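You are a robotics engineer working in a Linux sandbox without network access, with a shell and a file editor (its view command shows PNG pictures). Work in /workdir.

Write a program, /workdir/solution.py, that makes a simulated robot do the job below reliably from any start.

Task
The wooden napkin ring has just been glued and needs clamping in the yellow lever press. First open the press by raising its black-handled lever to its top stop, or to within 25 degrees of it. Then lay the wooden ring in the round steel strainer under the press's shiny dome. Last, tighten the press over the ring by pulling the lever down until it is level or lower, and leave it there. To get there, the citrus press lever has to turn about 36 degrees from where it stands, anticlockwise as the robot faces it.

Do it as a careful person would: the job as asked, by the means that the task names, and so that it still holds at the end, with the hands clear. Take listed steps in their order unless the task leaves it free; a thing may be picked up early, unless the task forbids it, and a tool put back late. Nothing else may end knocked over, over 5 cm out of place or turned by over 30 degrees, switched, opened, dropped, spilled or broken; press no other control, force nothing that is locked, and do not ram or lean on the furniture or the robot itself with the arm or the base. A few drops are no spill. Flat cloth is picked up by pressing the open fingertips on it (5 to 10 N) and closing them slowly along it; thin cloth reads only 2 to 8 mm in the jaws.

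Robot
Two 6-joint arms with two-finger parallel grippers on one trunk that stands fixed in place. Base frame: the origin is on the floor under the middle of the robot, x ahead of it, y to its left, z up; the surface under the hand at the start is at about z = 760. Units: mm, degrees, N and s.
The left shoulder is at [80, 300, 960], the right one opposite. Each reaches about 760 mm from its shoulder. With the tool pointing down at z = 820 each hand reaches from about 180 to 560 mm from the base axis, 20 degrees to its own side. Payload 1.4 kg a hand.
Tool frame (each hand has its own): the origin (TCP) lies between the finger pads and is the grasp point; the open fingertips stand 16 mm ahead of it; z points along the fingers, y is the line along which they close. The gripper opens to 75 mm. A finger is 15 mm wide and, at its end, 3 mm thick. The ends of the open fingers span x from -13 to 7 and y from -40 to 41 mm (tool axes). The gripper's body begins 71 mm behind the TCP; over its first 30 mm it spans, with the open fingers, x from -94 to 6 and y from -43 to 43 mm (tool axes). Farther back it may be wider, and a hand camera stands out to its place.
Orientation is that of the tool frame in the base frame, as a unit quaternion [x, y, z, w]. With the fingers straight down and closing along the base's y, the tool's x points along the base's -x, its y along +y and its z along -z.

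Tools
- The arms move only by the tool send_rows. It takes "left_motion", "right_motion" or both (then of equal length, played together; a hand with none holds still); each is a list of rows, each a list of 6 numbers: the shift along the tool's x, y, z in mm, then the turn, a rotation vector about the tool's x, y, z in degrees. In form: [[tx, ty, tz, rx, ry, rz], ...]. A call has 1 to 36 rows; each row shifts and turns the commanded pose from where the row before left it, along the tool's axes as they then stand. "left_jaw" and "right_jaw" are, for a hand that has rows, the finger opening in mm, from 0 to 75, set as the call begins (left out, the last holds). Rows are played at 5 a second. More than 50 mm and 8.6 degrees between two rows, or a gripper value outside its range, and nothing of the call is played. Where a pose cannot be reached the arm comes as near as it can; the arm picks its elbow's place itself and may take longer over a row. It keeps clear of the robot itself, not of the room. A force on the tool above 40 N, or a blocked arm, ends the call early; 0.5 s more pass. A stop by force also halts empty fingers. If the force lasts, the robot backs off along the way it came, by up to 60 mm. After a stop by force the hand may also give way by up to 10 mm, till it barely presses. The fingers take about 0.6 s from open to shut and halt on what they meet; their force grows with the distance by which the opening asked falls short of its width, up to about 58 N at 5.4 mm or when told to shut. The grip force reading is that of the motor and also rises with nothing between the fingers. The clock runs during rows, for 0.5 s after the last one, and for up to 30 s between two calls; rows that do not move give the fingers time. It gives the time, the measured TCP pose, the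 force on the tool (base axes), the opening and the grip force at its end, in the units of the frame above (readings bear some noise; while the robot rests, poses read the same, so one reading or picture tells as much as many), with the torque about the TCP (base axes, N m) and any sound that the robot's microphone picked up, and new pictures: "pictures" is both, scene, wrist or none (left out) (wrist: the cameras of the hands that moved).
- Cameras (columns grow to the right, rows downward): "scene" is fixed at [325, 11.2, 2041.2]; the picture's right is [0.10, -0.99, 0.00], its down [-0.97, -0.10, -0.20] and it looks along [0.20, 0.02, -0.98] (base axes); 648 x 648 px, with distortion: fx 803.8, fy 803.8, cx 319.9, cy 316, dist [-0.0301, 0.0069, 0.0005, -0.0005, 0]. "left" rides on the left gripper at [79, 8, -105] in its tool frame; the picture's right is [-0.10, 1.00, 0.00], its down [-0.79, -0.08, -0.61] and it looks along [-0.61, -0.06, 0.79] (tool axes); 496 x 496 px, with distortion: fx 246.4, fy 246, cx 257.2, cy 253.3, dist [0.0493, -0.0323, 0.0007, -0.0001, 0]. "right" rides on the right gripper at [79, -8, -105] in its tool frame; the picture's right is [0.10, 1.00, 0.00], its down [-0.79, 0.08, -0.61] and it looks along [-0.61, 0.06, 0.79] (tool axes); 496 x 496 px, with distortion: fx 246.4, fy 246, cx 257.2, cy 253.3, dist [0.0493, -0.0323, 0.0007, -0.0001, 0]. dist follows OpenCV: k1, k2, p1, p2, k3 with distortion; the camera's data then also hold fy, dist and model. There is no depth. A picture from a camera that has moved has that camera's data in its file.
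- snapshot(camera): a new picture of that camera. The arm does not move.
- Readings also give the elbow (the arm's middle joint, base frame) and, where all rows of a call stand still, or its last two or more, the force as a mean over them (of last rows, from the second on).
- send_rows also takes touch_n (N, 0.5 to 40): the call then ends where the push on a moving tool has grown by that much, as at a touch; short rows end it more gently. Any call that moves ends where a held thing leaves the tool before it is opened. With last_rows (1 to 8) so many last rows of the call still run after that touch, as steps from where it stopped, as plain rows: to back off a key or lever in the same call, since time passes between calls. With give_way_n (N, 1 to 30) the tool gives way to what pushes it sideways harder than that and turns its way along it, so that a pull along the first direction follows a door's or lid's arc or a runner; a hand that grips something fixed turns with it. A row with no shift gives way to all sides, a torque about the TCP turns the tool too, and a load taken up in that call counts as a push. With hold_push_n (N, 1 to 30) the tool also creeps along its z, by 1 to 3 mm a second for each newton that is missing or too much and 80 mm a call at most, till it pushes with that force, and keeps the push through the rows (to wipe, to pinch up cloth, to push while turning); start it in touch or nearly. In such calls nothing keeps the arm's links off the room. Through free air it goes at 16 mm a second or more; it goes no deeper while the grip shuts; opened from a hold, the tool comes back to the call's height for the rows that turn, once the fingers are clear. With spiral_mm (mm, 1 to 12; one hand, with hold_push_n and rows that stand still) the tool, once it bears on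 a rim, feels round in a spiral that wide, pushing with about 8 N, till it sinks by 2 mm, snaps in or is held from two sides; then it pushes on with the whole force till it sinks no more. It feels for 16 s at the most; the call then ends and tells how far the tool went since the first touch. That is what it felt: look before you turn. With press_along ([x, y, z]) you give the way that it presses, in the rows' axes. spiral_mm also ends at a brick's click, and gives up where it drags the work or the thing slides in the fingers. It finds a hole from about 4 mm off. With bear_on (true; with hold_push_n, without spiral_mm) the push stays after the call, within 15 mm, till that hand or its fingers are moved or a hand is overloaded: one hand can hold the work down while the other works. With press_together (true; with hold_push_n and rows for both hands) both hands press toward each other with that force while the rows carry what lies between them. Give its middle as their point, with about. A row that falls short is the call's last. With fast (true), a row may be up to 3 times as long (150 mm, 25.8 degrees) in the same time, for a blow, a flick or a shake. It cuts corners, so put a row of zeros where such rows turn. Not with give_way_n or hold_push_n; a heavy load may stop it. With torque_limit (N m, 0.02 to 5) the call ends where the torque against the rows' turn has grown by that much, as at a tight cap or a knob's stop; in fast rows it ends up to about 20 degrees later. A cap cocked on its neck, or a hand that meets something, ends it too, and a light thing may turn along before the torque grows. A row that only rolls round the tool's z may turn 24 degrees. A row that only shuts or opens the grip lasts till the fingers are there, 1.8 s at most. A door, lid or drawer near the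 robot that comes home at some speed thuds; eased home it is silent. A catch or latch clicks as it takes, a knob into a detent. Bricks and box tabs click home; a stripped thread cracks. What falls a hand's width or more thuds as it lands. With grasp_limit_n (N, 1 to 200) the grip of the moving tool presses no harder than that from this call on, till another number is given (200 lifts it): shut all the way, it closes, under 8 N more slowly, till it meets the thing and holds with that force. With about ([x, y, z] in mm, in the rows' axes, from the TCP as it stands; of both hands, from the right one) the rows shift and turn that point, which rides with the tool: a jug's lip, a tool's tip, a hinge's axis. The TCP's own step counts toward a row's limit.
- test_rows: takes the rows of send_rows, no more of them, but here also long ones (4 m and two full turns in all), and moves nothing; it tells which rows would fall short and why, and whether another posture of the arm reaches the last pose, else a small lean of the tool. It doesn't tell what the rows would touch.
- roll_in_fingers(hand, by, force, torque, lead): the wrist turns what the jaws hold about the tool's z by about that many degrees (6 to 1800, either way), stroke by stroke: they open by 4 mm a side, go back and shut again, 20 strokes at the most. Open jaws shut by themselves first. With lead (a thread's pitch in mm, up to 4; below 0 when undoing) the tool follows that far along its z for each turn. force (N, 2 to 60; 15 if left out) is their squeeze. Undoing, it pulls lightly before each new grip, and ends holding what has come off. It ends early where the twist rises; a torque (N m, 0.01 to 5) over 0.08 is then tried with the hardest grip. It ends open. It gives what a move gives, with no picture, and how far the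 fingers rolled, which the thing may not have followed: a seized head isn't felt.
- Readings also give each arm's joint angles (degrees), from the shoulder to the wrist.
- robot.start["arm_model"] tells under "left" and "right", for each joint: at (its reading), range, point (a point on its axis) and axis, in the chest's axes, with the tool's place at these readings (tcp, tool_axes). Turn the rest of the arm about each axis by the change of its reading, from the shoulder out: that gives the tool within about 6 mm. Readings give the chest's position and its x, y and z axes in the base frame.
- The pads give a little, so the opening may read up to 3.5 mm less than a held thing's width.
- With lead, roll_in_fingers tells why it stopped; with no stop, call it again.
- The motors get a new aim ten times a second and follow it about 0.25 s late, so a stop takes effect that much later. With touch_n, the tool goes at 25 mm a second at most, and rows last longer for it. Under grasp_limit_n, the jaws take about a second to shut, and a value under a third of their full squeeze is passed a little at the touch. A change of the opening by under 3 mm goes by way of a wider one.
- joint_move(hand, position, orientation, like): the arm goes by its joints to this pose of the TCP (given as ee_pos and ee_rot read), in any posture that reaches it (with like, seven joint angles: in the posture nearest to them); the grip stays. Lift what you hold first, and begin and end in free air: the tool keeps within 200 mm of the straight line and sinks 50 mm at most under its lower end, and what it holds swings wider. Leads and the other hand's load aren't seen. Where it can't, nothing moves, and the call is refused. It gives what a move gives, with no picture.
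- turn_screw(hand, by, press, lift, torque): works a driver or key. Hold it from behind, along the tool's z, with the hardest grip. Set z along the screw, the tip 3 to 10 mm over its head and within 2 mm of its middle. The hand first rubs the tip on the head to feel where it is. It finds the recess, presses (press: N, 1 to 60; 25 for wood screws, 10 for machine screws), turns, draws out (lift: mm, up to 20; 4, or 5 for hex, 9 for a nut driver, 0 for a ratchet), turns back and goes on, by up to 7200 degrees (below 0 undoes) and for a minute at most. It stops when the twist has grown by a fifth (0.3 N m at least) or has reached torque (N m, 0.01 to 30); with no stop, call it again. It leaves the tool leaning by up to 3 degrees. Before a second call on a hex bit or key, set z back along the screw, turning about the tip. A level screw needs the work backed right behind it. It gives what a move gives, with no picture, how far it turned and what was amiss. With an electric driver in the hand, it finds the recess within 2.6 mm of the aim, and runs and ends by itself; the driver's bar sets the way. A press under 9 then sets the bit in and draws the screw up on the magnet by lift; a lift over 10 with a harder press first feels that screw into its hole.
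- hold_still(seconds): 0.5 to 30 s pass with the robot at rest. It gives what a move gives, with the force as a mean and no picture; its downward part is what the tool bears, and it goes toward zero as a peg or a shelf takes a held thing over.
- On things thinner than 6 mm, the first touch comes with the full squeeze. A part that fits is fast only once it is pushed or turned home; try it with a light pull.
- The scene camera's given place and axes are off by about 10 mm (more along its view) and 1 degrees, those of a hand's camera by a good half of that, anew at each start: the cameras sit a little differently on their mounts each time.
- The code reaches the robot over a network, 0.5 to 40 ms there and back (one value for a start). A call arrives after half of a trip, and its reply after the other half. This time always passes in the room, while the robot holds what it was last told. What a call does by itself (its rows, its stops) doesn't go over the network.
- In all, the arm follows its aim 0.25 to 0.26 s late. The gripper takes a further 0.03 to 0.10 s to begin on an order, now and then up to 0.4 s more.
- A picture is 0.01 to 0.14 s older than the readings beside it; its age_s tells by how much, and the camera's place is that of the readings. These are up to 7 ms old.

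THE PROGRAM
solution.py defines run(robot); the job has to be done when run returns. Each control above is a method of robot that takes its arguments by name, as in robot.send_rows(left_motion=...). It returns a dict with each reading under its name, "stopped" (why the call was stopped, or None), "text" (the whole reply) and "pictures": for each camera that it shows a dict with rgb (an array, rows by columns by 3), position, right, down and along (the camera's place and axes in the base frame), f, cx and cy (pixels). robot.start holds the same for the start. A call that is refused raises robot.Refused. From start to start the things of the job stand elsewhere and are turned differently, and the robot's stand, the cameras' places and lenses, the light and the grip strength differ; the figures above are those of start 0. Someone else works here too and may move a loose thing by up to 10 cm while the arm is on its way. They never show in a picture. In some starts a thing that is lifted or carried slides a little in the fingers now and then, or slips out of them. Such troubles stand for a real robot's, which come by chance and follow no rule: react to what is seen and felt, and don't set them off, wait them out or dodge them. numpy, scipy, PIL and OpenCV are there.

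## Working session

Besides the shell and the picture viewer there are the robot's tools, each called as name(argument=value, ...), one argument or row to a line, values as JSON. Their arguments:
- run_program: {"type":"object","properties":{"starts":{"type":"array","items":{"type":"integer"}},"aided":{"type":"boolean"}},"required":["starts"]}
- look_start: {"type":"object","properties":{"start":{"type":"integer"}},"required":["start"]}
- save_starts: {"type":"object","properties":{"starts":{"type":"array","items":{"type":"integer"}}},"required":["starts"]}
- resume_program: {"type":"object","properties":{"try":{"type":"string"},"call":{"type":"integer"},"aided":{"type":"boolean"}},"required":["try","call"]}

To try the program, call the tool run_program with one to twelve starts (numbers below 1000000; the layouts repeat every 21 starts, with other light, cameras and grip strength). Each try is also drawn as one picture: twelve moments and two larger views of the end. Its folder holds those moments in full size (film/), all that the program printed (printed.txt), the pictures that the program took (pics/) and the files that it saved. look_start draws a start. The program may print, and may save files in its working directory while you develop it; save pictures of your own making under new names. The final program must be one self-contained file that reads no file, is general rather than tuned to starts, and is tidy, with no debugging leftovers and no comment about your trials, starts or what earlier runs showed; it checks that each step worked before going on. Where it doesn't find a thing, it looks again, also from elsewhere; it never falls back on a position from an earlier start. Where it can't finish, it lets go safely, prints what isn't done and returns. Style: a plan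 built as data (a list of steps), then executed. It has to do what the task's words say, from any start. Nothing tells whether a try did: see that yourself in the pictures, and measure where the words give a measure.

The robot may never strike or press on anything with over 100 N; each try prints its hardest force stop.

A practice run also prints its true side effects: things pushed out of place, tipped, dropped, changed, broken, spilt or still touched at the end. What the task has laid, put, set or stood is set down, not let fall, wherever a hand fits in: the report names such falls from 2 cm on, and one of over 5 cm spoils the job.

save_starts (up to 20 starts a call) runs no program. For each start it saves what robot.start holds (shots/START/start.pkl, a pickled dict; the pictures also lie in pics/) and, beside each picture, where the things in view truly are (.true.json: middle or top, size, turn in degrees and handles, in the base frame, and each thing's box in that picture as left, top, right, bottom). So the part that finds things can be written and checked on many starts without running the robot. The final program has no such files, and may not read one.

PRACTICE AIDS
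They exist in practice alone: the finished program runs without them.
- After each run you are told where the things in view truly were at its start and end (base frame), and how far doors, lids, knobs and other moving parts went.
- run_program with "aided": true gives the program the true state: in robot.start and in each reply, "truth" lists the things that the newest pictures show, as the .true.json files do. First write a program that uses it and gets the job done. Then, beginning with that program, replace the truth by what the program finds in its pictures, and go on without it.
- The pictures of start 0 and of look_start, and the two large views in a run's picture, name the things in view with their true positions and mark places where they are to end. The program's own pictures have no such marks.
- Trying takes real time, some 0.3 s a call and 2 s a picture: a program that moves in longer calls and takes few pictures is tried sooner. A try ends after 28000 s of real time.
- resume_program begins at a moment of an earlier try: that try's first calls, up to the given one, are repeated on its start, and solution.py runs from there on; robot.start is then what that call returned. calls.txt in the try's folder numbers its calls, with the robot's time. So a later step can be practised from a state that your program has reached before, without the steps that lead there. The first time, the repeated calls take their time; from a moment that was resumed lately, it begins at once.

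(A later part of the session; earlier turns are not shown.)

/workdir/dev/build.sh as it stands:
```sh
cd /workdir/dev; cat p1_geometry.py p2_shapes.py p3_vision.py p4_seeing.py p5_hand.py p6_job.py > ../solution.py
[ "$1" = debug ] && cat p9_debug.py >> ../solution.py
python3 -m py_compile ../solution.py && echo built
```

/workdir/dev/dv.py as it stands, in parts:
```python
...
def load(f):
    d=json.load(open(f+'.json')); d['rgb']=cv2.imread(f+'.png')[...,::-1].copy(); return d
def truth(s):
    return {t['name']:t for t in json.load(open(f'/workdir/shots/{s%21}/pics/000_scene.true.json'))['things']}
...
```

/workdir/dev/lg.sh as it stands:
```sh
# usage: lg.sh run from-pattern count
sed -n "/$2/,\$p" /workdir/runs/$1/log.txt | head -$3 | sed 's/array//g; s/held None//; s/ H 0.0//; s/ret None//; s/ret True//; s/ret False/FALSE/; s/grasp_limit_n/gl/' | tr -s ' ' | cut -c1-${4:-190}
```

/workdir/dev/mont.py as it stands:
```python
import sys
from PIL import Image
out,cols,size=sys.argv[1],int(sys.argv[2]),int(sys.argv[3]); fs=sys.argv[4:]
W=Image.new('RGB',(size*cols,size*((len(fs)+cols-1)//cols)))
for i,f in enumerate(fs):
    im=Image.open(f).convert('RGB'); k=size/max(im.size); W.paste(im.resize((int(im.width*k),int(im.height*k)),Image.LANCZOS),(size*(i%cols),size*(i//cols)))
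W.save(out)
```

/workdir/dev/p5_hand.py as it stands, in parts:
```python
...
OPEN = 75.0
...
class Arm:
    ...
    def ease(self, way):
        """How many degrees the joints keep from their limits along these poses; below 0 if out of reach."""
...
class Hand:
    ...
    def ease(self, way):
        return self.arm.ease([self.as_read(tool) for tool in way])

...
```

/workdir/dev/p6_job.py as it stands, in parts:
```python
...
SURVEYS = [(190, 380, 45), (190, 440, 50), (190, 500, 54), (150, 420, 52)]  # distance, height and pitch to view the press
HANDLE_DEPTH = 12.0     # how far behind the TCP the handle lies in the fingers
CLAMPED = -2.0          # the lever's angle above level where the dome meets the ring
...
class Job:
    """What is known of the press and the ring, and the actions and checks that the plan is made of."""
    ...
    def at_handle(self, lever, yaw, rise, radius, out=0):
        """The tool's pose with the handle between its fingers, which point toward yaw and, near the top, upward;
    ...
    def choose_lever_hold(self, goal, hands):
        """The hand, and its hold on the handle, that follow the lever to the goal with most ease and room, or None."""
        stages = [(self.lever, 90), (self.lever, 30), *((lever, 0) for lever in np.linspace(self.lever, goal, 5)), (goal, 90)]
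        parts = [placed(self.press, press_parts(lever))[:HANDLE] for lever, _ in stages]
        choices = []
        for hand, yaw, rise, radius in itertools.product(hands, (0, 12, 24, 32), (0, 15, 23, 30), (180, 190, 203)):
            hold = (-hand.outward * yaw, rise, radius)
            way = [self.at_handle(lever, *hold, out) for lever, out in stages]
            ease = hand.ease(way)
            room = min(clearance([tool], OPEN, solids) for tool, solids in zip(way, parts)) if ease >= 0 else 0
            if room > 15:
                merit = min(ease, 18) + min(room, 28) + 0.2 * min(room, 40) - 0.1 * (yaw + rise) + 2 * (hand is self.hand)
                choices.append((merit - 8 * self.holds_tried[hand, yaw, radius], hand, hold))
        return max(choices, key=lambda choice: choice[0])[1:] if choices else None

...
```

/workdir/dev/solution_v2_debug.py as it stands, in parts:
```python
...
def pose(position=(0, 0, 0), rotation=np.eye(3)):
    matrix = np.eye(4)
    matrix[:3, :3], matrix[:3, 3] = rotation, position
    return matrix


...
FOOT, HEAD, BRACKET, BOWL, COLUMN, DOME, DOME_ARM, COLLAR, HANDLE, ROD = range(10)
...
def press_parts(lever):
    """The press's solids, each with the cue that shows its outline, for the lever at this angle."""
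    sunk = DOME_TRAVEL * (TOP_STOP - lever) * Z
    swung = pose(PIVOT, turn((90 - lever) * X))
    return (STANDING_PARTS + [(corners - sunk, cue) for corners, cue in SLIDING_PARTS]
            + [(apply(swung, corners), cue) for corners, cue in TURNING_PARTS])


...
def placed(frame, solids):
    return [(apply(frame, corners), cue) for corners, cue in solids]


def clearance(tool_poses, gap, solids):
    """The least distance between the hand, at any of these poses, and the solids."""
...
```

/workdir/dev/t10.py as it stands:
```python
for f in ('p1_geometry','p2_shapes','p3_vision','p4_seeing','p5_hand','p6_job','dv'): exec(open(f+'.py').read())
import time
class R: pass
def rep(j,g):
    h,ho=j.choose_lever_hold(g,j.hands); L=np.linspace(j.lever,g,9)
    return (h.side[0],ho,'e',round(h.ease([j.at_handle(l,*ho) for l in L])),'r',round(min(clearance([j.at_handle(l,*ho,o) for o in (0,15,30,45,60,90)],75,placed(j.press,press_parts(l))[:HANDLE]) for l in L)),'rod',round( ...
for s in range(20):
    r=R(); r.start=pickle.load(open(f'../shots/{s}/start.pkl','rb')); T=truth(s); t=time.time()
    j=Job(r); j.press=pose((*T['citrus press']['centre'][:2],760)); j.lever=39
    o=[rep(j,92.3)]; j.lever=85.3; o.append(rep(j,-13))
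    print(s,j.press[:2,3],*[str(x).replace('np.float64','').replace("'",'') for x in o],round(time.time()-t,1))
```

```bash
cd /workdir/dev && python3 - <<'EOF'
def rep(a,b):
    global s
    assert s.count(a)==1,(s.count(a),a)
    s=s.replace(a,b)
s=open('p6_job.py').read()
rep("parts = [placed(self.press, press_parts(lever))[:HANDLE] for lever, _ in stages]","parts = [placed(self.press, press_parts(lever)[:HANDLE] + press_parts(lever)[ROD:]) for lever, _ in stages]")
rep("min(ease, 18) + min(room, 28) + 0.2 * min(room, 40) - 0.1","min(ease, 18) + min(room, 30) - 0.1")
open('p6_job.py','w').write(s)
EOF
python3 t10.py; bash build.sh debug
```

```text
0 [557.  50.] (l, (0, 15, 180), e, 22, r, 38, rod, 31) (l, (0, 23, 190), e, 14, r, 33, rod, 36) 7.5
1 [500. -80.] (r, (0, 15, 180), e, 37, r, 38, rod, 31) (r, (0, 0, 180), e, 9, r, 58, rod, 33) 8.0
2 [582.   0.] (l, (-24, 23, 190), e, 16, r, 18, rod, 26) (r, (32, 23, 180), e, 6, r, 29, rod, 30) 7.1
3 [550.   4.] (l, (-12, 15, 180), e, 20, r, 30, rod, 30) (l, (-12, 23, 190), e, 14, r, 28, rod, 35) 8.2
4 [550. -71.] (r, (0, 23, 190), e, 21, r, 33, rod, 36) (r, (0, 15, 203), e, 8, r, 59, rod, 49) 7.3
5 [ 550. -110.] (r, (0, 15, 180), e, 27, r, 38, rod, 31) (r, (0, 15, 203), e, 9, r, 59, rod, 49) 6.0
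6 [532. 150.] (l, (0, 0, 180), e, 37, r, 57, rod, 33) (l, (0, 23, 203), e, 14, r, 45, rod, 41) 6.6
7 [537.   0.] (l, (-12, 15, 180), e, 25, r, 30, rod, 30) (l, (-12, 23, 203), e, 12, r, 39, rod, 37) 8.8
8 [511. 100.] (l, (0, 0, 180), e, 35, r, 57, rod, 33) (l, (0, 23, 203), e, 15, r, 45, rod, 41) 7.9
9 [507. 100.] (l, (0, 0, 180), e, 37, r, 57, rod, 33) (l, (0, 23, 203), e, 15, r, 45, rod, 41) 8.0
10 [506.   0.] (r, (12, 23, 190), e, 23, r, 32, rod, 35) (l, (0, 23, 190), e, 15, r, 33, rod, 36) 9.7
11 [492.   0.] (r, (12, 15, 180), e, 21, r, 37, rod, 30) (l, (0, 23, 190), e, 16, r, 33, rod, 36) 10.4
12 [595. -50.] (r, (32, 30, 190), e, 14, r, 21, rod, 24) (r, (12, 23, 190), e, 8, r, 36, rod, 35) 6.5
13 [515.   0.] (r, (12, 23, 190), e, 19, r, 32, rod, 35) (l, (0, 15, 180), e, 13, r, 38, rod, 31) 10.1
14 [591.   0.] (l, (-24, 23, 190), e, 10, r, 18, rod, 26) (l, (-24, 30, 190), e, 11, r, 14, rod, 19) 6.6
15 [500. -53.] (r, (0, 15, 180), e, 28, r, 38, rod, 31) (r, (12, 0, 180), e, 9, r, 68, rod, 31) 7.6
16 [500. -60.] (r, (0, 15, 180), e, 31, r, 38, rod, 31) (r, (12, 0, 180), e, 9, r, 68, rod, 31) 9.4
17 [500.  16.] (l, (-12, 0, 180), e, 26, r, 43, rod, 31) (l, (0, 23, 203), e, 16, r, 45, rod, 41) 9.2
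18 [459. -50.] (r, (0, 15, 180), e, 32, r, 38, rod, 31) (l, (-12, 23, 203), e, 16, r, 39, rod, 37) 9.7
19 [550. -67.] (r, (0, 23, 190), e, 19, r, 33, rod, 36) (r, (0, 15, 203), e, 8, r, 59, rod, 49) 7.3
built
```

```bash
cd /workdir/dev && cat > t14.py <<'EOF'
for f in ('p1_geometry','p2_shapes','p3_vision','p4_seeing','p5_hand','p6_job','dv'): exec(open(f+'.py').read())
class R: pass
for s in (14,2):
  for HANDLE_DEPTH in (12,5):
    r=R(); r.start=pickle.load(open(f'../shots/{s}/start.pkl','rb')); T=truth(s)
    j=Job(r); j.press=pose((*T['citrus press']['centre'][:2],760))
    for a,b in ((39,87),(85.3,-5)):
        levers=np.linspace(a,b,7); out=[]
        parts=[placed(j.press,press_parts(l)[:HANDLE]+press_parts(l)[ROD:]) for l in levers]
        for hand,yaw,rise,radius in itertools.product(j.hands,(12,18,24,30,36),(15,23,30,37),(180,190,200,210)):
            hold=(-hand.outward*yaw,rise,radius); arc=[j.at_handle(l,*hold) for l in levers]
            e=hand.ease(arc)
            if e<0: continue
            room=min(clearance([t],OPEN,p) for t,p in zip(arc,parts))
            out.append((round(e),round(room),hand.side[0],hold))
        front=[o for o in out if o[1]>12 and not any(p[0]>=o[0] and p[1]>=o[1] and p[:2]!=o[:2] for p in out)]
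        print(s,HANDLE_DEPTH,a,sorted(front))
EOF
python3 t14.py
```

```text
14 12 39 [(8, 22, 'l', (-30, 23, 200)), (10, 19, 'l', (-24, 23, 190)), (16, 15, 'l', (-30, 23, 190)), (21, 13, 'l', (-30, 30, 190))]
14 12 85.3 [(2, 25, 'r', (36, 30, 190)), (3, 23, 'r', (30, 30, 190)), (6, 22, 'l', (-30, 23, 200)), (8, 18, 'r', (30, 37, 190)), (12, 16, 'l', (-30, 30, 200)), (18, 14, 'l', (-30, 30, 190))]
14 5 39 [(0, 32, 'r', (36, 30, 200)), (1, 30, 'r', (30, 30, 200)), (3, 28, 'r', (36, 23, 180)), (4, 27, 'r', (30, 23, 180)), (8, 25, 'l', (-24, 23, 200)), (9, 21, 'r', (30, 30, 190)), (15, 20, 'l', (-30, 23, 200)), (21, 18, 'l', (-30, 30, 200)), (24, 15, 'l', (-36, 30, 200))]
14 5 85.3 [(5, 34, 'r', (36, 30, 200)), (6, 32, 'r', (30, 30, 200)), (8, 30, 'r', (36, 23, 180)), (11, 25, 'r', (36, 30, 190)), (12, 23, 'r', (30, 30, 190)), (14, 20, 'l', (-30, 23, 200)), (18, 19, 'l', (-30, 30, 200)), (19, 13, 'l', (-36, 37, 210)), (19, 13, 'l', (-30, 37, 200))]
2 12 39 [(2, 28, 'r', (36, 23, 180)), (7, 27, 'l', (-24, 23, 200)), (8, 23, 'r', (30, 30, 190)), (14, 22, 'l', (-30, 23, 200)), (16, 19, 'l', (-24, 23, 190)), (21, 15, 'l', (-30, 23, 190)), (26, 13, 'l', (-30, 30, 190))]
2 12 85.3 [(4, 31, 'r', (36, 30, 200)), (7, 28, 'r', (30, 23, 180)), (7, 28, 'r', (36, 23, 180)), (11, 25, 'r', (36, 30, 190)), (14, 22, 'l', (-30, 23, 200)), (16, 18, 'r', (30, 37, 190)), (18, 16, 'l', (-30, 30, 200))]
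2 5 39 [(4, 37, 'r', (36, 23, 190)), (5, 36, 'r', (30, 23, 190)), (10, 32, 'r', (36, 30, 200)), (12, 28, 'r', (36, 23, 180)), (15, 25, 'l', (-24, 23, 200)), (16, 21, 'r', (30, 30, 190)), (20, 20, 'l', (-30, 23, 200)), (20, 20, 'l', (-24, 30, 200)), (26, 18, 'l', (-30, 30, 200)), (29, 15, 'l', (-36, 30, 200))]
2 5 85.3 [(6, 37, 'r', (36, 30, 210)), (7, 35, 'r', (24, 23, 190)), (7, 35, 'r', (30, 30, 210)), (13, 34, 'r', (36, 30, 200)), (14, 30, 'r', (36, 23, 180)), (15, 29, 'r', (30, 23, 180)), (16, 23, 'r', (24, 37, 200)), (16, 23, 'r', (30, 30, 190)), (16, 23, 'r', (30, 37, 200)), (17, 22, 'l', (-24, 30, 200)), (18, 20, 'l', (-30, 23, 200)), (19, 15, 'l', (-24, 37, 200))]
```

```bash
cd /workdir/dev && sed -i 's/^HANDLE_DEPTH = 12.0 /HANDLE_DEPTH = 6.0  /; s/(0, 12, 24, 32), (0, 15, 23, 30), (180, 190, 203)/(0, 12, 22, 30), (0, 15, 23, 30), (180, 190, 200)/' p6_job.py && grep -n "HANDLE_DEPTH =\|itertools.product(hands" p6_job.py && python3 t10.py && bash build.sh debug
```

```text
5:HANDLE_DEPTH = 6.0      # how far behind the TCP the handle lies in the fingers
220:        for hand, yaw, rise, radius in itertools.product(hands, (0, 12, 22, 30), (0, 15, 23, 30), (180, 190, 200)):
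0 [557.  50.] (l, (0, 15, 180), e, 25, r, 37, rod, 32) (l, (0, 30, 200), e, 16, r, 30, rod, 31) 7.7
1 [500. -80.] (r, (0, 15, 180), e, 38, r, 37, rod, 32) (r, (0, 0, 180), e, 9, r, 60, rod, 33) 8.3
2 [582.   0.] (l, (-22, 23, 200), e, 12, r, 27, rod, 34) (l, (-22, 15, 190), e, 9, r, 27, rod, 37) 6.7
3 [550.   4.] (l, (-12, 15, 180), e, 24, r, 29, rod, 31) (l, (-12, 23, 200), e, 14, r, 36, rod, 39) 7.3
4 [550. -71.] (r, (0, 23, 190), e, 25, r, 33, rod, 37) (r, (0, 15, 200), e, 8, r, 56, rod, 44) 6.9
5 [ 550. -110.] (r, (0, 15, 180), e, 31, r, 37, rod, 32) (r, (12, 0, 180), e, 9, r, 70, rod, 32) 6.8
6 [532. 150.] (l, (0, 0, 180), e, 39, r, 59, rod, 33) (l, (0, 30, 200), e, 15, r, 30, rod, 31) 7.3
7 [537.   0.] (r, (22, 23, 190), e, 21, r, 32, rod, 37) (l, (-12, 23, 200), e, 14, r, 36, rod, 39) 8.0
8 [511. 100.] (l, (0, 0, 180), e, 37, r, 59, rod, 33) (l, (0, 30, 200), e, 16, r, 30, rod, 31) 7.2
9 [507. 100.] (l, (0, 0, 180), e, 37, r, 59, rod, 33) (l, (0, 30, 200), e, 17, r, 30, rod, 31) 7.4
10 [506.   0.] (r, (12, 15, 180), e, 19, r, 37, rod, 31) (l, (0, 23, 190), e, 16, r, 33, rod, 37) 8.7
11 [492.   0.] (r, (0, 23, 190), e, 18, r, 33, rod, 37) (l, (0, 23, 190), e, 17, r, 33, rod, 37) 9.0
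12 [595. -50.] (r, (30, 30, 200), e, 14, r, 28, rod, 28) (r, (12, 23, 200), e, 8, r, 45, rod, 40) 5.7
13 [515.   0.] (r, (12, 23, 190), e, 23, r, 32, rod, 37) (l, (0, 23, 190), e, 13, r, 33, rod, 37) 8.3
14 [591.   0.] (l, (-30, 30, 200), e, 20, r, 18, rod, 18) (r, (30, 23, 180), e, 6, r, 29, rod, 30) 6.0
15 [500. -53.] (r, (0, 15, 180), e, 31, r, 37, rod, 32) (r, (12, 0, 180), e, 9, r, 70, rod, 32) 9.0
16 [500. -60.] (r, (0, 15, 180), e, 33, r, 37, rod, 32) (r, (12, 0, 180), e, 9, r, 70, rod, 32) 8.9
17 [500.  16.] (l, (-12, 0, 180), e, 28, r, 44, rod, 32) (l, (0, 30, 200), e, 18, r, 30, rod, 31) 9.2
18 [459. -50.] (r, (12, 0, 180), e, 20, r, 67, rod, 32) (l, (-12, 23, 200), e, 16, r, 36, rod, 39) 9.7
19 [550. -67.] (r, (0, 23, 190), e, 23, r, 33, rod, 37) (r, (0, 15, 200), e, 8, r, 56, rod, 44) 6.7
built
```

run_program(
  starts=[35,56,54,44,27,39],
)

```text
start 35: the program ran to its end; ended at 168 s after 105 calls; force stops 0; side effects: none; picture: runs/014_start35/film.png
truly, at the start (base frame, mm): citrus press lever middle [631.0, -26.0, 1202.0], turned to 46.3 degrees (shut 0.0, open 100.0); napkin ring middle [569.0, -218.0, 774.0], turned -51.0 degrees; press strainer top [591.0, -35.0, 906.0], turned 0.0 degrees; shop towel middle [457.0, 223.0, 769.0], its own corners [[499.0, 244.0, 761.0], [517.0, 325.0, 762.0], [345.0, 251.0, 748.0], [394.0, 132.0, 762.0]], 60% lying open; gray battery pack middle [550.0, 450.0, 789.0], turned -95.0 degrees; hose clamp middle [691.0, -227.0, 766.0], turned 90.0 degrees; citrus press middle [591.0, 0.0, 952.0], turned 0.0 degrees; teal battery pack middle [540.0, 600.0, 789.0], turned -95.0 degrees; axial fan middle [720.0, -430.0, 930.0], turned -180.0 degrees; press cup middle [591.0, -6.0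, 1001.0], slid to 51.0 (shut 0.0, open 110.0)
truly, at the end (base frame, mm): citrus press lever middle [635.0, 86.0, 1249.0], turned to 0.0 degrees (shut 0.0, open 100.0); napkin ring middle [608.0, -25.0, 920.0], turned -24.0 degrees; press strainer top [612.0, -19.0, 906.0], turned 9.0 degrees; gray battery pack middle [550.0, 450.0, 789.0], turned -95.0 degrees; shop towel middle [457.0, 223.0, 769.0], its own corners [[499.0, 244.0, 761.0], [517.0, 325.0, 762.0], [345.0, 251.0, 748.0], [394.0, 132.0, 762.0]], 60% lying open; teal battery pack middle [540.0, 600.0, 789.0], turned -95.0 degrees
truly, parts that move: citrus press lever turns from 0 (shut) to 100 (open) degrees: 46.3 at the start, -0 to 46.3 on the way, 0 at the end; press cup slides from 0 (shut) to 110 (open) mm: 51 at the start, -0 to 51 on the way, 0 at the end; axial fan dial turns from 0 (shut) to 90 (open) degrees: 0 at the start, 0 to 0 on the way, 0 at the end; fan rotor turns from 0 (shut) to 360 (open) degrees: 0 at the start, 0 to 0 on the way, 0 at the end
done: move the hands out of the way
done: find the press
not yet: raise the lever to its top stop
done: raise the lever to its top stop
done: pick up the ring
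done: lay the ring in the strainer
trouble with 'pull the lever down to level or lower': the lever is out of reach
not yet: pull the lever down to level or lower
trouble with 'pull the lever down to level or lower': the lever is out of reach
not yet: pull the lever down to level or lower
trouble with 'pull the lever down to level or lower': the lever is out of reach
not yet: pull the lever down to level or lower
not done: pull the lever down to level or lower; move the hands clear

start 56: the program ran to its end; ended at 160 s after 106 calls; force stops 0; side effects: none; picture: runs/014_start56/film.png
truly, at the start (base frame, mm): citrus press lever middle [631.0, -26.0, 1202.0], turned to 46.3 degrees (shut 0.0, open 100.0); napkin ring middle [569.0, -218.0, 774.0], turned -51.0 degrees; press strainer top [591.0, -35.0, 906.0], turned 0.0 degrees; shop towel middle [457.0, 223.0, 769.0], its own corners [[499.0, 244.0, 761.0], [517.0, 325.0, 762.0], [345.0, 251.0, 748.0], [394.0, 132.0, 762.0]], 60% lying open; gray battery pack middle [550.0, 450.0, 789.0], turned -95.0 degrees; hose clamp middle [691.0, -227.0, 766.0], turned 90.0 degrees; citrus press middle [591.0, 0.0, 952.0], turned 0.0 degrees; teal battery pack middle [540.0, 600.0, 789.0], turned -95.0 degrees; fan rotor middle [720.0, -420.0, 935.0], turned to 0.0 degrees (shut 0.0, open 360.0); axial fan middle [720.0, -430.0, 930.0], turned -180.0 degrees; press cup middle [591.0, -6.0, 1001.0], slid to 51.0 (shut 0.0, open 110.0); axial fan dial middle [720.0, -430.0, 1109.0], turned to 0.0 degrees (shut 0.0, open 90.0)
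truly, at the end (base frame, mm): citrus press lever middle [642.0, -45.0, 1116.0], turned to 87.3 degrees (shut 0.0, open 100.0); napkin ring middle [594.0, -38.0, 920.0], turned -22.0 degrees; press strainer top [600.0, -28.0, 906.0], turned 4.0 degrees; gray battery pack middle [550.0, 450.0, 789.0], turned -95.0 degrees; shop towel middle [457.0, 223.0, 769.0], its own corners [[499.0, 244.0, 761.0], [517.0, 325.0, 762.0], [345.0, 251.0, 748.0], [394.0, 132.0, 762.0]], 60% lying open
truly, parts that move: citrus press lever turns from 0 (shut) to 100 (open) degrees: 46.3 at the start, -0 to 87.4 on the way, 87.3 at the end; fan rotor turns from 0 (shut) to 360 (open) degrees: 0 at the start, 0 to 0 on the way, 0 at the end; press cup slides from 0 (shut) to 110 (open) mm: 51 at the start, -0 to 96.2 on the way, 96.1 at the end; axial fan dial turns from 0 (shut) to 90 (open) degrees: 0 at the start, 0 to 0 on the way, 0 at the end
done: move the hands out of the way
done: find the press
not yet: raise the lever to its top stop
done: raise the lever to its top stop
done: pick up the ring
done: lay the ring in the strainer
done: pull the lever down to level or lower
done: move the hands clear

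start 54: the program ran to its end; ended at 145 s after 99 calls; force stops 0; side effects: none; picture: runs/014_start54/film.png
truly, at the start (base frame, mm): citrus press lever middle [635.0, -76.0, 1202.0], turned to 46.3 degrees (shut 0.0, open 100.0); napkin ring middle [569.0, -202.0, 774.0], turned -174.0 degrees; press strainer top [595.0, -85.0, 906.0], turned 0.0 degrees; shop towel middle [507.0, 173.0, 769.0], its own corners [[549.0, 194.0, 761.0], [567.0, 275.0, 762.0], [395.0, 201.0, 748.0], [444.0, 82.0, 762.0]], 60% lying open; gray battery pack middle [600.0, 400.0, 789.0], turned -95.0 degrees; hose clamp middle [695.0, -277.0, 766.0], turned 90.0 degrees; teal battery pack middle [590.0, 550.0, 789.0], turned -95.0 degrees; citrus press middle [595.0, -50.0, 952.0], turned 0.0 degrees; press cup middle [595.0, -56.0, 1001.0], slid to 51.0 (shut 0.0, open 110.0); fan rotor middle [770.0, -470.0, 935.0], turned to 0.0 degrees (shut 0.0, open 360.0); axial fan middle [770.0, -480.0, 930.0], turned -180.0 degrees
truly, at the end (base frame, mm): citrus press lever middle [635.0, -105.0, 1116.0], turned to 87.4 degrees (shut 0.0, open 100.0); napkin ring middle [595.0, -92.0, 920.0], turned -165.0 degrees; press strainer top [595.0, -85.0, 906.0], turned 0.0 degrees; gray battery pack middle [600.0, 400.0, 789.0], turned -95.0 degrees; shop towel middle [507.0, 173.0, 769.0], its own corners [[549.0, 194.0, 761.0], [567.0, 275.0, 762.0], [395.0, 201.0, 748.0], [444.0, 82.0, 762.0]], 60% lying open; teal battery pack middle [590.0, 550.0, 789.0], turned -95.0 degrees
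truly, parts that move: citrus press lever turns from 0 (shut) to 100 (open) degrees: 46.3 at the start, -0 to 87.5 on the way, 87.4 at the end; press cup slides from 0 (shut) to 110 (open) mm: 51 at the start, -0 to 96.2 on the way, 96.1 at the end; fan rotor turns from 0 (shut) to 360 (open) degrees: 0 at the start, 0 to 0 on the way, 0 at the end; axial fan dial turns from 0 (shut) to 90 (open) degrees: 0 at the start, 0 to 0 on the way, 0 at the end
done: move the hands out of the way
done: find the press
done: raise the lever to its top stop
done: pick up the ring
done: lay the ring in the strainer
done: pull the lever down to level or lower
done: move the hands clear

start 44: the program crashed; ended at 113 s after 79 calls; force stops 0; side effects: none; picture: runs/014_start44/film.png
truly, at the start (base frame, mm): citrus press lever middle [622.0, -26.0, 1202.0], turned to 46.3 degrees (shut 0.0, open 100.0); napkin ring middle [527.0, -280.0, 774.0], turned -149.0 degrees; press strainer top [582.0, -35.0, 906.0], turned 0.0 degrees; shop towel middle [507.0, 223.0, 769.0], its own corners [[549.0, 244.0, 761.0], [567.0, 325.0, 762.0], [395.0, 251.0, 748.0], [444.0, 132.0, 762.0]], 60% lying open; gray battery pack middle [600.0, 450.0, 789.0], turned -95.0 degrees; hose clamp middle [682.0, -227.0, 766.0], turned 90.0 degrees; citrus press middle [582.0, 0.0, 952.0], turned 0.0 degrees; press cup middle [582.0, -6.0, 1001.0], slid to 51.0 (shut 0.0, open 110.0); teal battery pack middle [590.0, 600.0, 789.0], turned -95.0 degrees; fan rotor middle [770.0, -420.0, 935.0], turned to 0.0 degrees (shut 0.0, open 360.0); axial fan middle [770.0, -430.0, 930.0], turned -180.0 degrees
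truly, at the end (base frame, mm): citrus press lever middle [623.0, 67.0, 1249.0], turned to 0.1 degrees (shut 0.0, open 100.0); napkin ring middle [587.0, -39.0, 920.0], turned -123.0 degrees; press strainer top [585.0, -33.0, 906.0], turned 1.0 degrees; press cup middle [584.0, -4.0, 1052.0], slid to 0.1 (shut 0.0, open 110.0); shop towel middle [507.0, 223.0, 769.0], its own corners [[549.0, 244.0, 761.0], [567.0, 325.0, 762.0], [395.0, 251.0, 748.0], [444.0, 132.0, 762.0]], 60% lying open; gray battery pack middle [600.0, 450.0, 789.0], turned -95.0 degrees
truly, parts that move: citrus press lever turns from 0 (shut) to 100 (open) degrees: 46.3 at the start, -0 to 46.3 on the way, 0.1 at the end; press cup slides from 0 (shut) to 110 (open) mm: 51 at the start, -0 to 51 on the way, 0.1 at the end; fan rotor turns from 0 (shut) to 360 (open) degrees: 0 at the start, 0 to 0 on the way, 0 at the end; axial fan dial turns from 0 (shut) to 90 (open) degrees: 0 at the start, 0 to 0 on the way, 0 at the end
done: move the hands out of the way
done: find the press
done: raise the lever to its top stop
done: pick up the ring
done: lay the ring in the strainer
trouble with 'pull the lever down to level or lower': the hand met something on its way to the handle
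Traceback (most recent call last):
  File "solution.py", line 1142, in run
    def run(robot): _run(_R(robot))
                    ~~~~^^^^^^^^^^^
  File "solution.py", line 1084, in run
    if carry_out(job, step):
       ~~~~~~~~~^^^^^^^^^^^
  File "solution.py", line 1074, in carry_out
    job.back_off()
    ~~~~~~~~~~~~^^
  File "solution.py", line 669, in back_off
    hand.grip(max(hand.gap, RELEASE_GAP))
    ~~~~~~~~~^^^^^^^^^^^^^^^^^^^^^^^^^^^^
  File "solution.py", line 586, in grip
    self._play([self.command] * 3, jaw, grasp_limit_n=force)
    ~~~~~~~~~~^^^^^^^^^^^^^^^^^^^^^^^^^^^^^^^^^^^^^^^^^^^^^^
  File "solution.py", line 548, in _play
    reply = self.robot.send_rows(**{f"{self.side}_motion": rows}, **options)
  File "solution.py", line 1137, in send_rows
    s.k+=1; r=s.r.send_rows(**k); h='left' if 'left_motion' in k else 'right'; f=_sys._getframe(1); H=f.f_locals['self']
              ~~~~~~~~~~~~~^^^^^
Refused: 75.1 is not a number from 0 to 75

start 27: the program ran to its end; ended at 148 s after 101 calls; force stops 0; side effects: none; picture: runs/014_start27/film.png
truly, at the start (base frame, mm): citrus press lever middle [572.0, 124.0, 1202.0], turned to 46.3 degrees (shut 0.0, open 100.0); napkin ring middle [393.0, -90.0, 774.0], turned 32.0 degrees; press strainer top [532.0, 115.0, 906.0], turned 0.0 degrees; shop towel middle [457.0, 373.0, 769.0], its own corners [[499.0, 394.0, 761.0], [517.0, 475.0, 762.0], [345.0, 401.0, 748.0], [394.0, 282.0, 762.0]], 60% lying open; citrus press middle [532.0, 150.0, 952.0], turned 0.0 degrees; press cup middle [532.0, 144.0, 1001.0], slid to 51.0 (shut 0.0, open 110.0); axial fan middle [720.0, -280.0, 930.0], turned -180.0 degrees; fan rotor middle [720.0, -270.0, 935.0], turned to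 0.0 degrees (shut 0.0, open 360.0); hose clamp middle [632.0, -77.0, 766.0], turned 90.0 degrees; gray battery pack middle [550.0, 600.0, 789.0], turned -95.0 degrees; axial fan dial middle [720.0, -280.0, 1109.0], turned to 0.0 degrees (shut 0.0, open 90.0)
truly, at the end (base frame, mm): citrus press lever middle [572.0, 95.0, 1116.0], turned to 87.4 degrees (shut 0.0, open 100.0); napkin ring middle [527.0, 109.0, 920.0], turned 62.0 degrees; press strainer top [532.0, 115.0, 906.0], turned 0.0 degrees; shop towel middle [457.0, 373.0, 769.0], its own corners [[499.0, 394.0, 761.0], [517.0, 475.0, 762.0], [345.0, 401.0, 748.0], [394.0, 282.0, 762.0]], 60% lying open; press cup middle [532.0, 144.0, 956.0], slid to 96.1 (shut 0.0, open 110.0); citrus press middle [532.0, 150.0, 952.0], turned 0.0 degrees
truly, parts that move: citrus press lever turns from 0 (shut) to 100 (open) degrees: 46.3 at the start, -0 to 87.5 on the way, 87.4 at the end; press cup slides from 0 (shut) to 110 (open) mm: 51 at the start, -0 to 96.2 on the way, 96.1 at the end; fan rotor turns from 0 (shut) to 360 (open) degrees: 0 at the start, 0 to 0 on the way, 0 at the end; axial fan dial turns from 0 (shut) to 90 (open) degrees: 0 at the start, 0 to 0 on the way, 0 at the end
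done: move the hands out of the way
done: find the press
done: raise the lever to its top stop
done: pick up the ring
done: lay the ring in the strainer
done: pull the lever down to level or lower
done: move the hands clear

start 39: the program ran to its end; ended at 140 s after 96 calls; force stops 0; side effects: none; picture: runs/014_start39/film.png
truly, at the start (base frame, mm): citrus press lever middle [499.0, -76.0, 1202.0], turned to 46.3 degrees (shut 0.0, open 100.0); napkin ring middle [392.0, -287.0, 774.0], turned -172.0 degrees; shop towel middle [457.0, 173.0, 769.0], its own corners [[499.0, 194.0, 761.0], [517.0, 275.0, 762.0], [345.0, 201.0, 748.0], [394.0, 82.0, 762.0]], 60% lying open; hose clamp middle [559.0, -277.0, 766.0], turned 90.0 degrees; gray battery pack middle [550.0, 400.0, 789.0], turned -95.0 degrees; citrus press middle [459.0, -50.0, 952.0], turned 0.0 degrees; press cup middle [459.0, -56.0, 1001.0], slid to 51.0 (shut 0.0, open 110.0); teal battery pack middle [540.0, 550.0, 789.0], turned -95.0 degrees; fan rotor middle [720.0, -470.0, 935.0], turned to 0.0 degrees (shut 0.0, open 360.0); axial fan middle [720.0, -480.0, 930.0], turned -180.0 degrees
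truly, at the end (base frame, mm): citrus press lever middle [499.0, -105.0, 1116.0], turned to 87.4 degrees (shut 0.0, open 100.0); napkin ring middle [463.0, -98.0, 920.0], turned -146.0 degrees; press strainer top [459.0, -85.0, 906.0], turned 0.0 degrees; gray battery pack middle [550.0, 400.0, 789.0], turned -95.0 degrees; teal battery pack middle [540.0, 550.0, 789.0], turned -95.0 degrees; press cup middle [459.0, -56.0, 956.0], slid to 96.1 (shut 0.0, open 110.0); shop towel middle [457.0, 173.0, 769.0], its own corners [[499.0, 194.0, 761.0], [517.0, 275.0, 762.0], [345.0, 201.0, 748.0], [394.0, 82.0, 762.0]], 60% lying open; hose clamp middle [559.0, -277.0, 766.0], turned 90.0 degrees; citrus press middle [459.0, -50.0, 952.0], turned 0.0 degrees
truly, parts that move: citrus press lever turns from 0 (shut) to 100 (open) degrees: 46.3 at the start, -0 to 87.5 on the way, 87.4 at the end; press cup slides from 0 (shut) to 110 (open) mm: 51 at the start, -0 to 96.2 on the way, 96.1 at the end; fan rotor turns from 0 (shut) to 360 (open) degrees: 0 at the start, 0 to 0 on the way, 0 at the end; axial fan dial turns from 0 (shut) to 90 (open) degrees: 0 at the start, 0 to 0 on the way, 0 at the end
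done: move the hands out of the way
done: find the press
done: raise the lever to its top stop
done: pick up the ring
done: lay the ring in the strainer
done: pull the lever down to level or lower
done: move the hands clear
```

```bash
cd /workdir/dev; bash lg.sh 014_start35 "hold" 62 200 | grep -v "survey\|back_off\|sight_press l t\|sight_handle l t"; echo ======; grep -n "hold" ../runs/014_start44/log.txt; tail -12 ../runs/014_start44/log.txt | tr -s ' ' | cut -c1-220
```

```text
 > hold ('left', (-30, 30, 200), 12)
4 use r t9.6 n 1 [ 250.5 -422.3 1022.1] lag [ 0.5 -2.3 2.1] 0.9 F [ 0.4 0.9 -0.1] gap 75.0 el 124.5 
 > 1 sight_press left sup 0.83 n 2 H 0.79 off [ 2. -3.8 -5.1] skew [-0.1 1.7 1.4] lever 39.5 
 > hold ('left', (-30, 30, 200), 15)
8 take_handle l t19.4 n 13 [ 546.7 -83.9 1257.9] lag [-1.9 1.3 -0.5] 0.7 F [-7.7 8.5 -4. ] gap 75.0 el 74.6 {'left_jaw': 75.0} 
 > 2 sight_handle left sup 1.0 n 3 H 1.0 off [ 7.8 -18.1 -9.8] skew [1.2 0.5 2. ] lever 39.5 
11 take_handle l t21.5 n 3 [ 580.3 -70.2 1265.4] lag [-2.4 2.2 4.2] 0.7 F [-8.1 7.6 -3.9] gap 75.0 el 66.8 
12 take_handle l t24.0 n 5 [ 629.9 -72.6 1264.1] lag [-2.7 1.9 5.1] 0.7 F [-9.4 6.3 -3.9] gap 75.0 el 46.8 {'touch_n': 20} 
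13 take_handle l t28.6 n 3 [ 630.6 -75.5 1260.3] lag [-2. -1. 1.3] 0.4 F [-2.5 2. 0.1] gap 25.8 el 46.1 {'gl': 12, 'left_jaw': 0.0} 
14 swing_lever l t30.1 n 5 [ 631.2 -57.2 1278.5] lag [ 0.7 -20. -17.9] 4.2 F [ 10.8 -10.3 4.1] gap 26.5 el 50.1 
 sent 54.5 read 46.9 trail 7.6
15 swing_lever l t31.6 n 5 [ 629. -8.4 1311.5] lag [ -1.5 -17.4 -9.8] 3.0 F [ 7.7 -7.6 3.5] gap 26.2 el 56.0 
 sent 69.5 read 63.9 trail 5.6
16 swing_lever l t33.1 n 5 [ 628.2 43.2 1327.7] lag [ -2.4 -16.7 -5.5] 2.8 F [ 9.7 -8.1 5.8] gap 26.2 el 62.0 
 sent 84.5 read 79.6 trail 4.9
17 swing_lever l t33.9 n 1 [ 628.6 49.5 1328.4] lag [ -2. -17.4 -5.3] 3.2 F [ 2.4 -4.3 1.1] gap 26.2 el 62.5 
 sent 86.5 read 81.4 trail 5.1
18 swing_lever l t34.6 n 1 [ 628.4 57.2 1329.5] lag [ -2.3 -16.6 -4.5] 3.1 F [ 5.8 -5.4 3.1] gap 26.2 el 63.4 
 sent 88.5 read 83.7 trail 4.8
19 swing_lever l t35.3 n 1 [ 628.1 61.4 1330. ] lag [ -2.6 -19.4 -4.1] 3.6 F [ 6.7 -6.7 3.6] gap 26.2 el 63.8 
 sent 90.5 read 84.9 trail 5.6
20 swing_lever l t36.0 n 1 [ 627.5 62.5 1330.1] lag [ -3.2 -25.3 -3.8] 3.9 F [11.4 -9.8 6.1] gap 26.9 el 64.4 
 sent 92.5 read 85.3 trail 7.3
21 swing_lever l t37.3 n 1 [ 628.4 69.8 1330.2] lag [ -2.3 -25. -3.3] 4.1 F [ 15.3 -11.5 7.4] gap 27.3 el 65.1 
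 sent 94.5 read 87.4 trail 7.1
22 swing_lever l t38.5 n 1 [ 628.4 75.4 1329.6] lag [ -2.4 -26.3 -3.2] 4.4 F [ 15.1 -11. 6.8] gap 28.1 el 65.5 
 sent 96.5 read 89.0 trail 7.5
23 swing_lever l t39.3 n 1 [ 628.8 85.8 1329.6] lag [ -2. -22.8 -2.3] 4.2 F [ 16.3 -11.5 8. ] gap 28.8 el 66.8 
 sent 98.5 read 92.1 trail 6.5
24 swing_lever l t40.4 n 3 [ 628.6 83.6 1329. ] lag [-0.2 -2.2 -0.6] 0.9 F [ 2.4 -0.9 0.4] gap 28.3 el 66.8 
25 swing_lever l t41.9 n 3 [ 628.7 83.6 1328.6] lag [-0.1 -2.2 -1. ] 0.5 F [-0.4 -0.4 -0.2] gap 75.0 el 66.8 {'gl': 25, 'left_jaw': 75.0} 
26 swing_lever l t43.4 n 5 [ 558.1 129.5 1329.1] lag [ 4.4 -3.3 -3.2] 0.7 F [ 8.1 -1.9 3.2] gap 75.0 el 91.6 
 > 3 sight_press left sup 0.68 n 10 off [-10.7 4.6 -5.4] skew [5. 1.5 6.3] lever 80.3 
 > 4 sight_press left sup 0.85 n 2 off [ 0.3 -11.5 -4.2] skew [-1. 1.5 0.5] lever 85.8 
36 find_ring l t63.4 n 16 [ 250.5 431.1 1026.4] lag [ 0.8 -0.4 2.2] 0.8 F [ 1.1 -1.2 1.5] gap 75.0 el 123.5 {'left_jaw': 75.0} 
38 use l t64.4 n 1 [ 250.5 431.1 1026.3] lag [ 0.8 -0.4 2.1] 0.8 F [ 0.2 -0.6 1.2] gap 75.0 el 123.5 
40 sight_press r t69.0 n 1 [ 431.1 -53.6 1141. ] lag [-0.3 -2.1 1. ] 0.2 F [-0.9 -2.6 -1.1] gap 75.0 el 43.8 
 > 5 sight_press right sup 0.84 n 2 off [-3.1 -8.4 6.5] skew [-1.9 -1.5 4. ] lever 85.1 
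42 pick_ring r t72.5 n 12 [ 523.5 -274.7 881.6] lag [-2. 1.5 2.2] 0.6 F [-6. 1.1 1.7] gap 75.0 el 94.0 {'right_jaw': 75.0} 
43 sight_ring r t73.2 n 1 [ 523.5 -274.7 881.7] lag [-2. 1.5 2.3] 0.6 F [-4.3 1.1 0.4] gap 75.0 el 94.0 
 > 6 sight_ring right sup 1.0 n 1 off [-3.1 -8.4 7.3] skew [-1.9 -1.5 4. ] lever 85.1 ret (([ -48. , -221.1, 14. ]), ([ 0., -0., 1.])) 
45 pick_ring r t74.6 n 3 [ 539.5 -244.6 819.8] lag [ 3.4 -3.3 7.1] 1.3 F [ 1.9 -0.8 1.4] gap 75.0 el 111.8 {'right_jaw': 75.0} 
46 sight_ring r t75.4 n 1 [ 537.7 -244.7 818.3] lag [ 1.6 -3.4 5.6] 1.2 F [ 0.4 -1.5 1.4] gap 75.0 el 112.1 
 > 7 sight_ring right sup 0.97 n 1 off [-3.1 -8.4 10.4] skew [-1.9 -1.5 4. ] lever 85.1 ret (([ -42.5, -219.6, 14. ]), ([ 0., -0., 1.])) 
48 close_on_ring r t78.4 n 8 [ 566.8 -209.7 782.3] lag [-1.7 -1.3 3.3] 0.2 F [-8.3 -0.1 1.8] gap 68.0 el 103.0 {'touch_n': 22, 'right_jaw': 68.0} 
49 close_on_ring r t79.1 n 1 [ 569.9 -211.1 784.1] lag [-2. -0.6 2.8] 0.1 F [-5.8 0.3 1.2] gap 68.0 el 102.8 {'touch_n': 22, 'right_jaw': 68.0} 
50 close_on_ring r t80.0 n 2 [ 569.5 -210.8 775.3] lag [-2.6 0.5 3.4] 0.5 F [-3.8 0. 2.6] gap 68.0 el 102.8 {'touch_n': 22} 
51 close_on_ring r t82.5 n 3 [ 570.9 -211.3 775.2] lag [-1.2 -0. 3.3] 0.4 F [-1.8 0.6 1.3] gap 43.0 el 102.8 {'gl': 25, 'right_jaw': 0.0} 
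52 close_on_ring r t83.9 n 4 [ 567. -212. 805.6] lag [-3.9 -0.7 -9.6] 0.9 F [-0.2 -0.1 -3.4] gap 43.0 el 102.1 
53 sight_held_ring r t84.6 n 1 [ 567. -212. 805.5] lag [-3.9 -0.7 -9.7] 0.9 F [-0.9 -0.2 -1.9] gap 43.0 el 102.1 
 > 8 sight_held_ring right sup 0.93 n 3 off [-3.1 -8.4 10.4] skew [-1.9 -1.5 4. ] lever 85.1 held (([ 6. , 0.3, 10.3]), 40.5)
55 lay_ring r t87.6 n 12 [ 568.9 -163.4 978.5] lag [ 0.4 0.9 -12.1] 1.1 F [-2.4 0.3 -2.8] gap 43.0 el 70.4 
======
3:  > hold ('left', (-12, 15, 180), 17)
8:  > hold ('left', (-30, 30, 200), 20)
79:  > hold ('right', (30, 30, 200), 5)
83:  > hold ('right', (30, 30, 200), 5)
69 ring_is_in r t98.4 n 1 [ 463.9 -196.7 1148. ] lag [ 1. -0.2 1.6] 1.1 F [-5. 0.2 -4. ] gap 75.1 el 55.7 
 > in strainer 0.78
 > hold ('right', (30, 30, 200), 5)
71 survey r t102.7 n 1 [ 465.4 -195.6 1139.6] lag [ 1.6 -0. -1.5] 0.4 F [ 0.8 -0.7 1.4] gap 75.1 el 57.5 
72 sight_press r t103.4 n 1 [ 465.4 -195.6 1139.5] lag [ 1.6 -0. -1.6] 0.4 F [ 0.6 -0.1 2. ] gap 75.1 el 57.5 
 > 13 sight_press right sup 0.86 n 2 H 0.0 off [-9.2 9.5 -1.4] skew [-1. 1.9 -1.9] lever 86.7 ret True held None
 > hold ('right', (30, 30, 200), 5)
74 take_handle r t108.1 n 12 [ 545.7 23.3 1323.3] lag [-3.5 -2.7 1.9] 0.4 F [-7.7 -5.1 -4.7] gap 75.1 el 79.3 {'right_jaw': 75.0} 
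75 sight_handle r t108.8 n 1 [ 545.4 23.6 1323.5] lag [-3.8 -2.4 2.1] 0.4 F [-4.1 -4.3 -1.7] gap 75.1 el 79.3 
 > 14 sight_handle right sup 0.73 n 3 H 0.73 off [ -7.3 6.3 -16.3] skew [-1.8 2.7 -4.4] lever 86.7 ret True held None
77 take_handle r t110.1 n 3 [ 577.8 46.5 1343.3] lag [-3.2 -4.2 5.9] 0.9 F [-9.7 -5.5 -5. ] gap 75.1 el 59.6 
78 take_handle r t112.5 n 5 [ 612.8 69.9 1355.7] lag [-10.3 -7.7 16.8] 2.1 F [-4.8 -3.9 -1.6] gap 75.1 el 18.6 {'touch_n': 20} 
```

```bash
cd /workdir/runs && python3 ../dev/mont.py /workdir/m.png 3 496 014_start44/fit14.jpg 014_start44/fit13.jpg 014_start44/fit02.jpg && grep -h "sight_handle.*sup" 014_*/log.txt | tr -s ' ' | cut -c1-120; python3 - <<'EOF'
import glob,re
for f in sorted(glob.glob('0[01][01349]_*/log.txt')):
    L=open(f).read().split('\n'); sw=[]; cur=[]
    for l in L:
        m=re.match(r'\s+sent (\S+) read (\S+) trail (\S+)',l)
        if m: cur.append((float(m.group(2)),float(m.group(3))))
        elif 'sight_press' in l and 'sup' in l and cur:
            sw.append((cur,float(re.search(r'lever (\S+)',l).group(1)))); cur=[]
    for c,v in sw:
        if c[-1][0]>60: print(f[:11],' '.join(f'{a:.1f}/{b:.1f}' for a,b in c if a>78),'->',v)
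EOF
```

```text
 > 2 sight_handle left sup 0.99 n 3 H 0.99 off [-14.8 9.4 4.7] skew [-0.3 -0.9 0.1] lever 39.4 ret True held None
 > 14 sight_handle left sup 1.0 n 3 H 1.0 off [-15.2 8. 4. ] skew [-0.5 -1. 0.4] lever 85.9 ret True held None
 > 2 sight_handle left sup 1.0 n 3 H 1.0 off [ 7.8 -18.1 -9.8] skew [1.2 0.5 2. ] lever 39.5 ret True held None
 > 2 sight_handle right sup 0.99 n 3 H 0.99 off [ -3.5 -1.2 -12.6] skew [-1.7 2.3 -1.4] lever 39.5 ret True held None
 > 13 sight_handle right sup 0.95 n 3 H 0.95 off [ -6.9 -0.6 -15.8] skew [-3. 0.2 -0.6] lever 84.8 ret True held None
 > 2 sight_handle left sup 0.99 n 3 H 0.99 off [ -8.7 11.4 -11.2] skew [-0.1 1.7 1.1] lever 39.4 ret True held None
 > 14 sight_handle right sup 0.73 n 3 H 0.73 off [ -7.3 6.3 -16.3] skew [-1.8 2.7 -4.4] lever 86.7 ret True held None
 > 2 sight_handle right sup 0.92 n 3 H 0.92 off [-0.1 11.5 -3.8] skew [-1.1 0.2 0.4] lever 39.4 ret True held None
 > 13 sight_handle right sup 0.95 n 3 H 0.95 off [-0.5 17. -0.3] skew [-2.7 0.4 0.1] lever 85.4 ret True held None
 > 2 sight_handle left sup 1.0 n 3 H 1.0 off [ 4.7 -17.5 -9.1] skew [1.1 0.8 1.8] lever 39.6 ret True held None
 > 15 sight_handle left sup 0.85 n 3 H 0.85 off [ 5.9 -10.6 -5.7] skew [-0.5 3.8 1. ] lever 86.3 ret True held None
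009_start0/ 81.1/3.5 82.9/3.8 85.1/3.5 86.4/4.2 86.5/6.2 86.5/8.2 -> 85.5
009_start1/ 78.6/2.9 80.4/3.1 82.6/3.0 84.2/3.3 85.2/4.3 85.1/6.4 -> 85.2
009_start2/ 79.8/4.7 81.4/5.1 83.3/5.2 85.8/4.8 86.1/6.5 86.2/8.3 -> 84.2
009_start3/ 79.2/5.2 81.1/5.3 83.0/5.4 85.1/5.3 85.3/7.1 85.5/8.9 -> 85.2
010_start11 78.8/3.5 80.6/3.7 82.6/3.7 84.5/3.7 84.5/5.7 84.6/7.6 -> 85.4
010_start12 78.9/6.9 80.7/7.1 82.5/7.2 84.8/7.0 86.4/7.4 86.3/9.5 86.3/11.5 -> 84.5
010_start4/ 78.8/3.5 81.2/3.1 83.1/3.2 84.7/3.6 84.6/5.7 84.7/7.6 -> 85.7
010_start5/ 78.9/4.4 80.8/4.5 82.5/4.8 84.5/4.8 85.6/5.7 85.7/7.6 -> 85.5
010_start6/ 80.2/4.0 82.2/3.9 84.5/3.7 85.9/4.3 86.2/6.0 86.2/8.0 -> 86.5
010_start7/ 79.8/5.2 81.7/5.2 83.6/5.4 85.3/5.7 87.1/5.9 87.5/7.4 87.7/9.3 -> 85.2
010_start8/ 79.7/5.0 82.3/4.3 84.4/4.3 85.1/5.5 85.1/7.6 -> 85.7
010_start9/ 79.2/5.5 81.6/5.0 83.5/5.2 85.3/5.4 85.2/7.4 85.2/9.5 -> 85.7
011_start10 79.1/2.4 81.1/2.4 83.0/2.5 84.7/2.8 85.5/4.0 85.5/6.0 -> 85.4
011_start13 80.0/5.4 82.1/5.3 84.0/5.4 85.9/5.5 86.5/6.9 86.3/9.1 -> 85.7
011_start14 79.9/4.5 82.6/3.8 84.6/3.8 85.8/4.6 86.0/6.4 87.3/7.1 -> 84.7
011_start15 79.0/2.9 81.0/3.0 83.0/3.0 84.8/3.1 85.2/4.7 85.2/6.7 -> 85.7
011_start16 78.9/2.9 80.9/2.9 82.8/3.0 84.7/3.1 84.9/4.9 84.7/7.1 -> 85.1
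011_start17 79.7/5.2 81.6/5.3 83.4/5.5 84.6/6.3 84.4/8.5 -> 86.3
011_start18 79.1/2.8 81.0/2.9 83.0/2.9 85.1/2.9 85.7/4.3 85.7/6.3 -> 86.1
011_start19 78.9/4.3 81.0/4.2 83.2/4.0 85.3/3.9 86.7/4.5 86.7/6.5 86.6/8.7 -> 85.3
013_start23 79.9/4.5 81.6/4.8 83.6/4.8 85.6/4.8 86.4/6.0 86.9/7.5 -> 85.4
013_start25 79.3/3.2 81.3/3.2 83.5/2.9 85.2/3.2 86.0/4.5 85.8/6.6 -> 86.6
013_start29 80.4/4.1 82.5/4.0 84.7/3.9 86.2/4.3 86.2/6.3 86.2/8.4 -> 85.5
013_start33 79.1/7.5 81.0/7.6 82.9/7.7 84.3/8.3 86.6/8.0 87.2/9.4 87.9/10.7 -> 84.7
013_start37 79.1/2.0 80.9/2.3 83.0/2.2 85.0/2.2 85.7/3.5 85.6/5.6 -> 85.8
014_start27 80.8/3.5 83.3/2.9 85.2/3.1 86.6/3.7 86.5/5.7 86.5/7.7 -> 86.0
014_start35 79.6/4.9 81.4/5.1 83.7/4.8 84.9/5.6 85.3/7.3 87.4/7.1 89.0/7.5 92.1/6.5 -> 80.3
014_start39 79.2/3.1 81.0/3.3 83.1/3.2 84.2/4.1 84.3/6.0 84.3/8.0 -> 85.1
014_start44 80.5/3.9 82.6/3.8 84.5/3.9 85.7/4.7 86.0/6.4 87.1/7.3 -> 86.0
014_start54 79.0/7.7 80.9/7.9 82.6/8.1 84.7/8.0 86.0/8.8 86.6/10.2 87.4/11.3 -> 85.3
014_start56 79.2/5.3 81.6/4.9 83.8/4.8 84.9/5.7 85.4/7.2 86.9/7.6 88.3/8.3 -> 81.0
```

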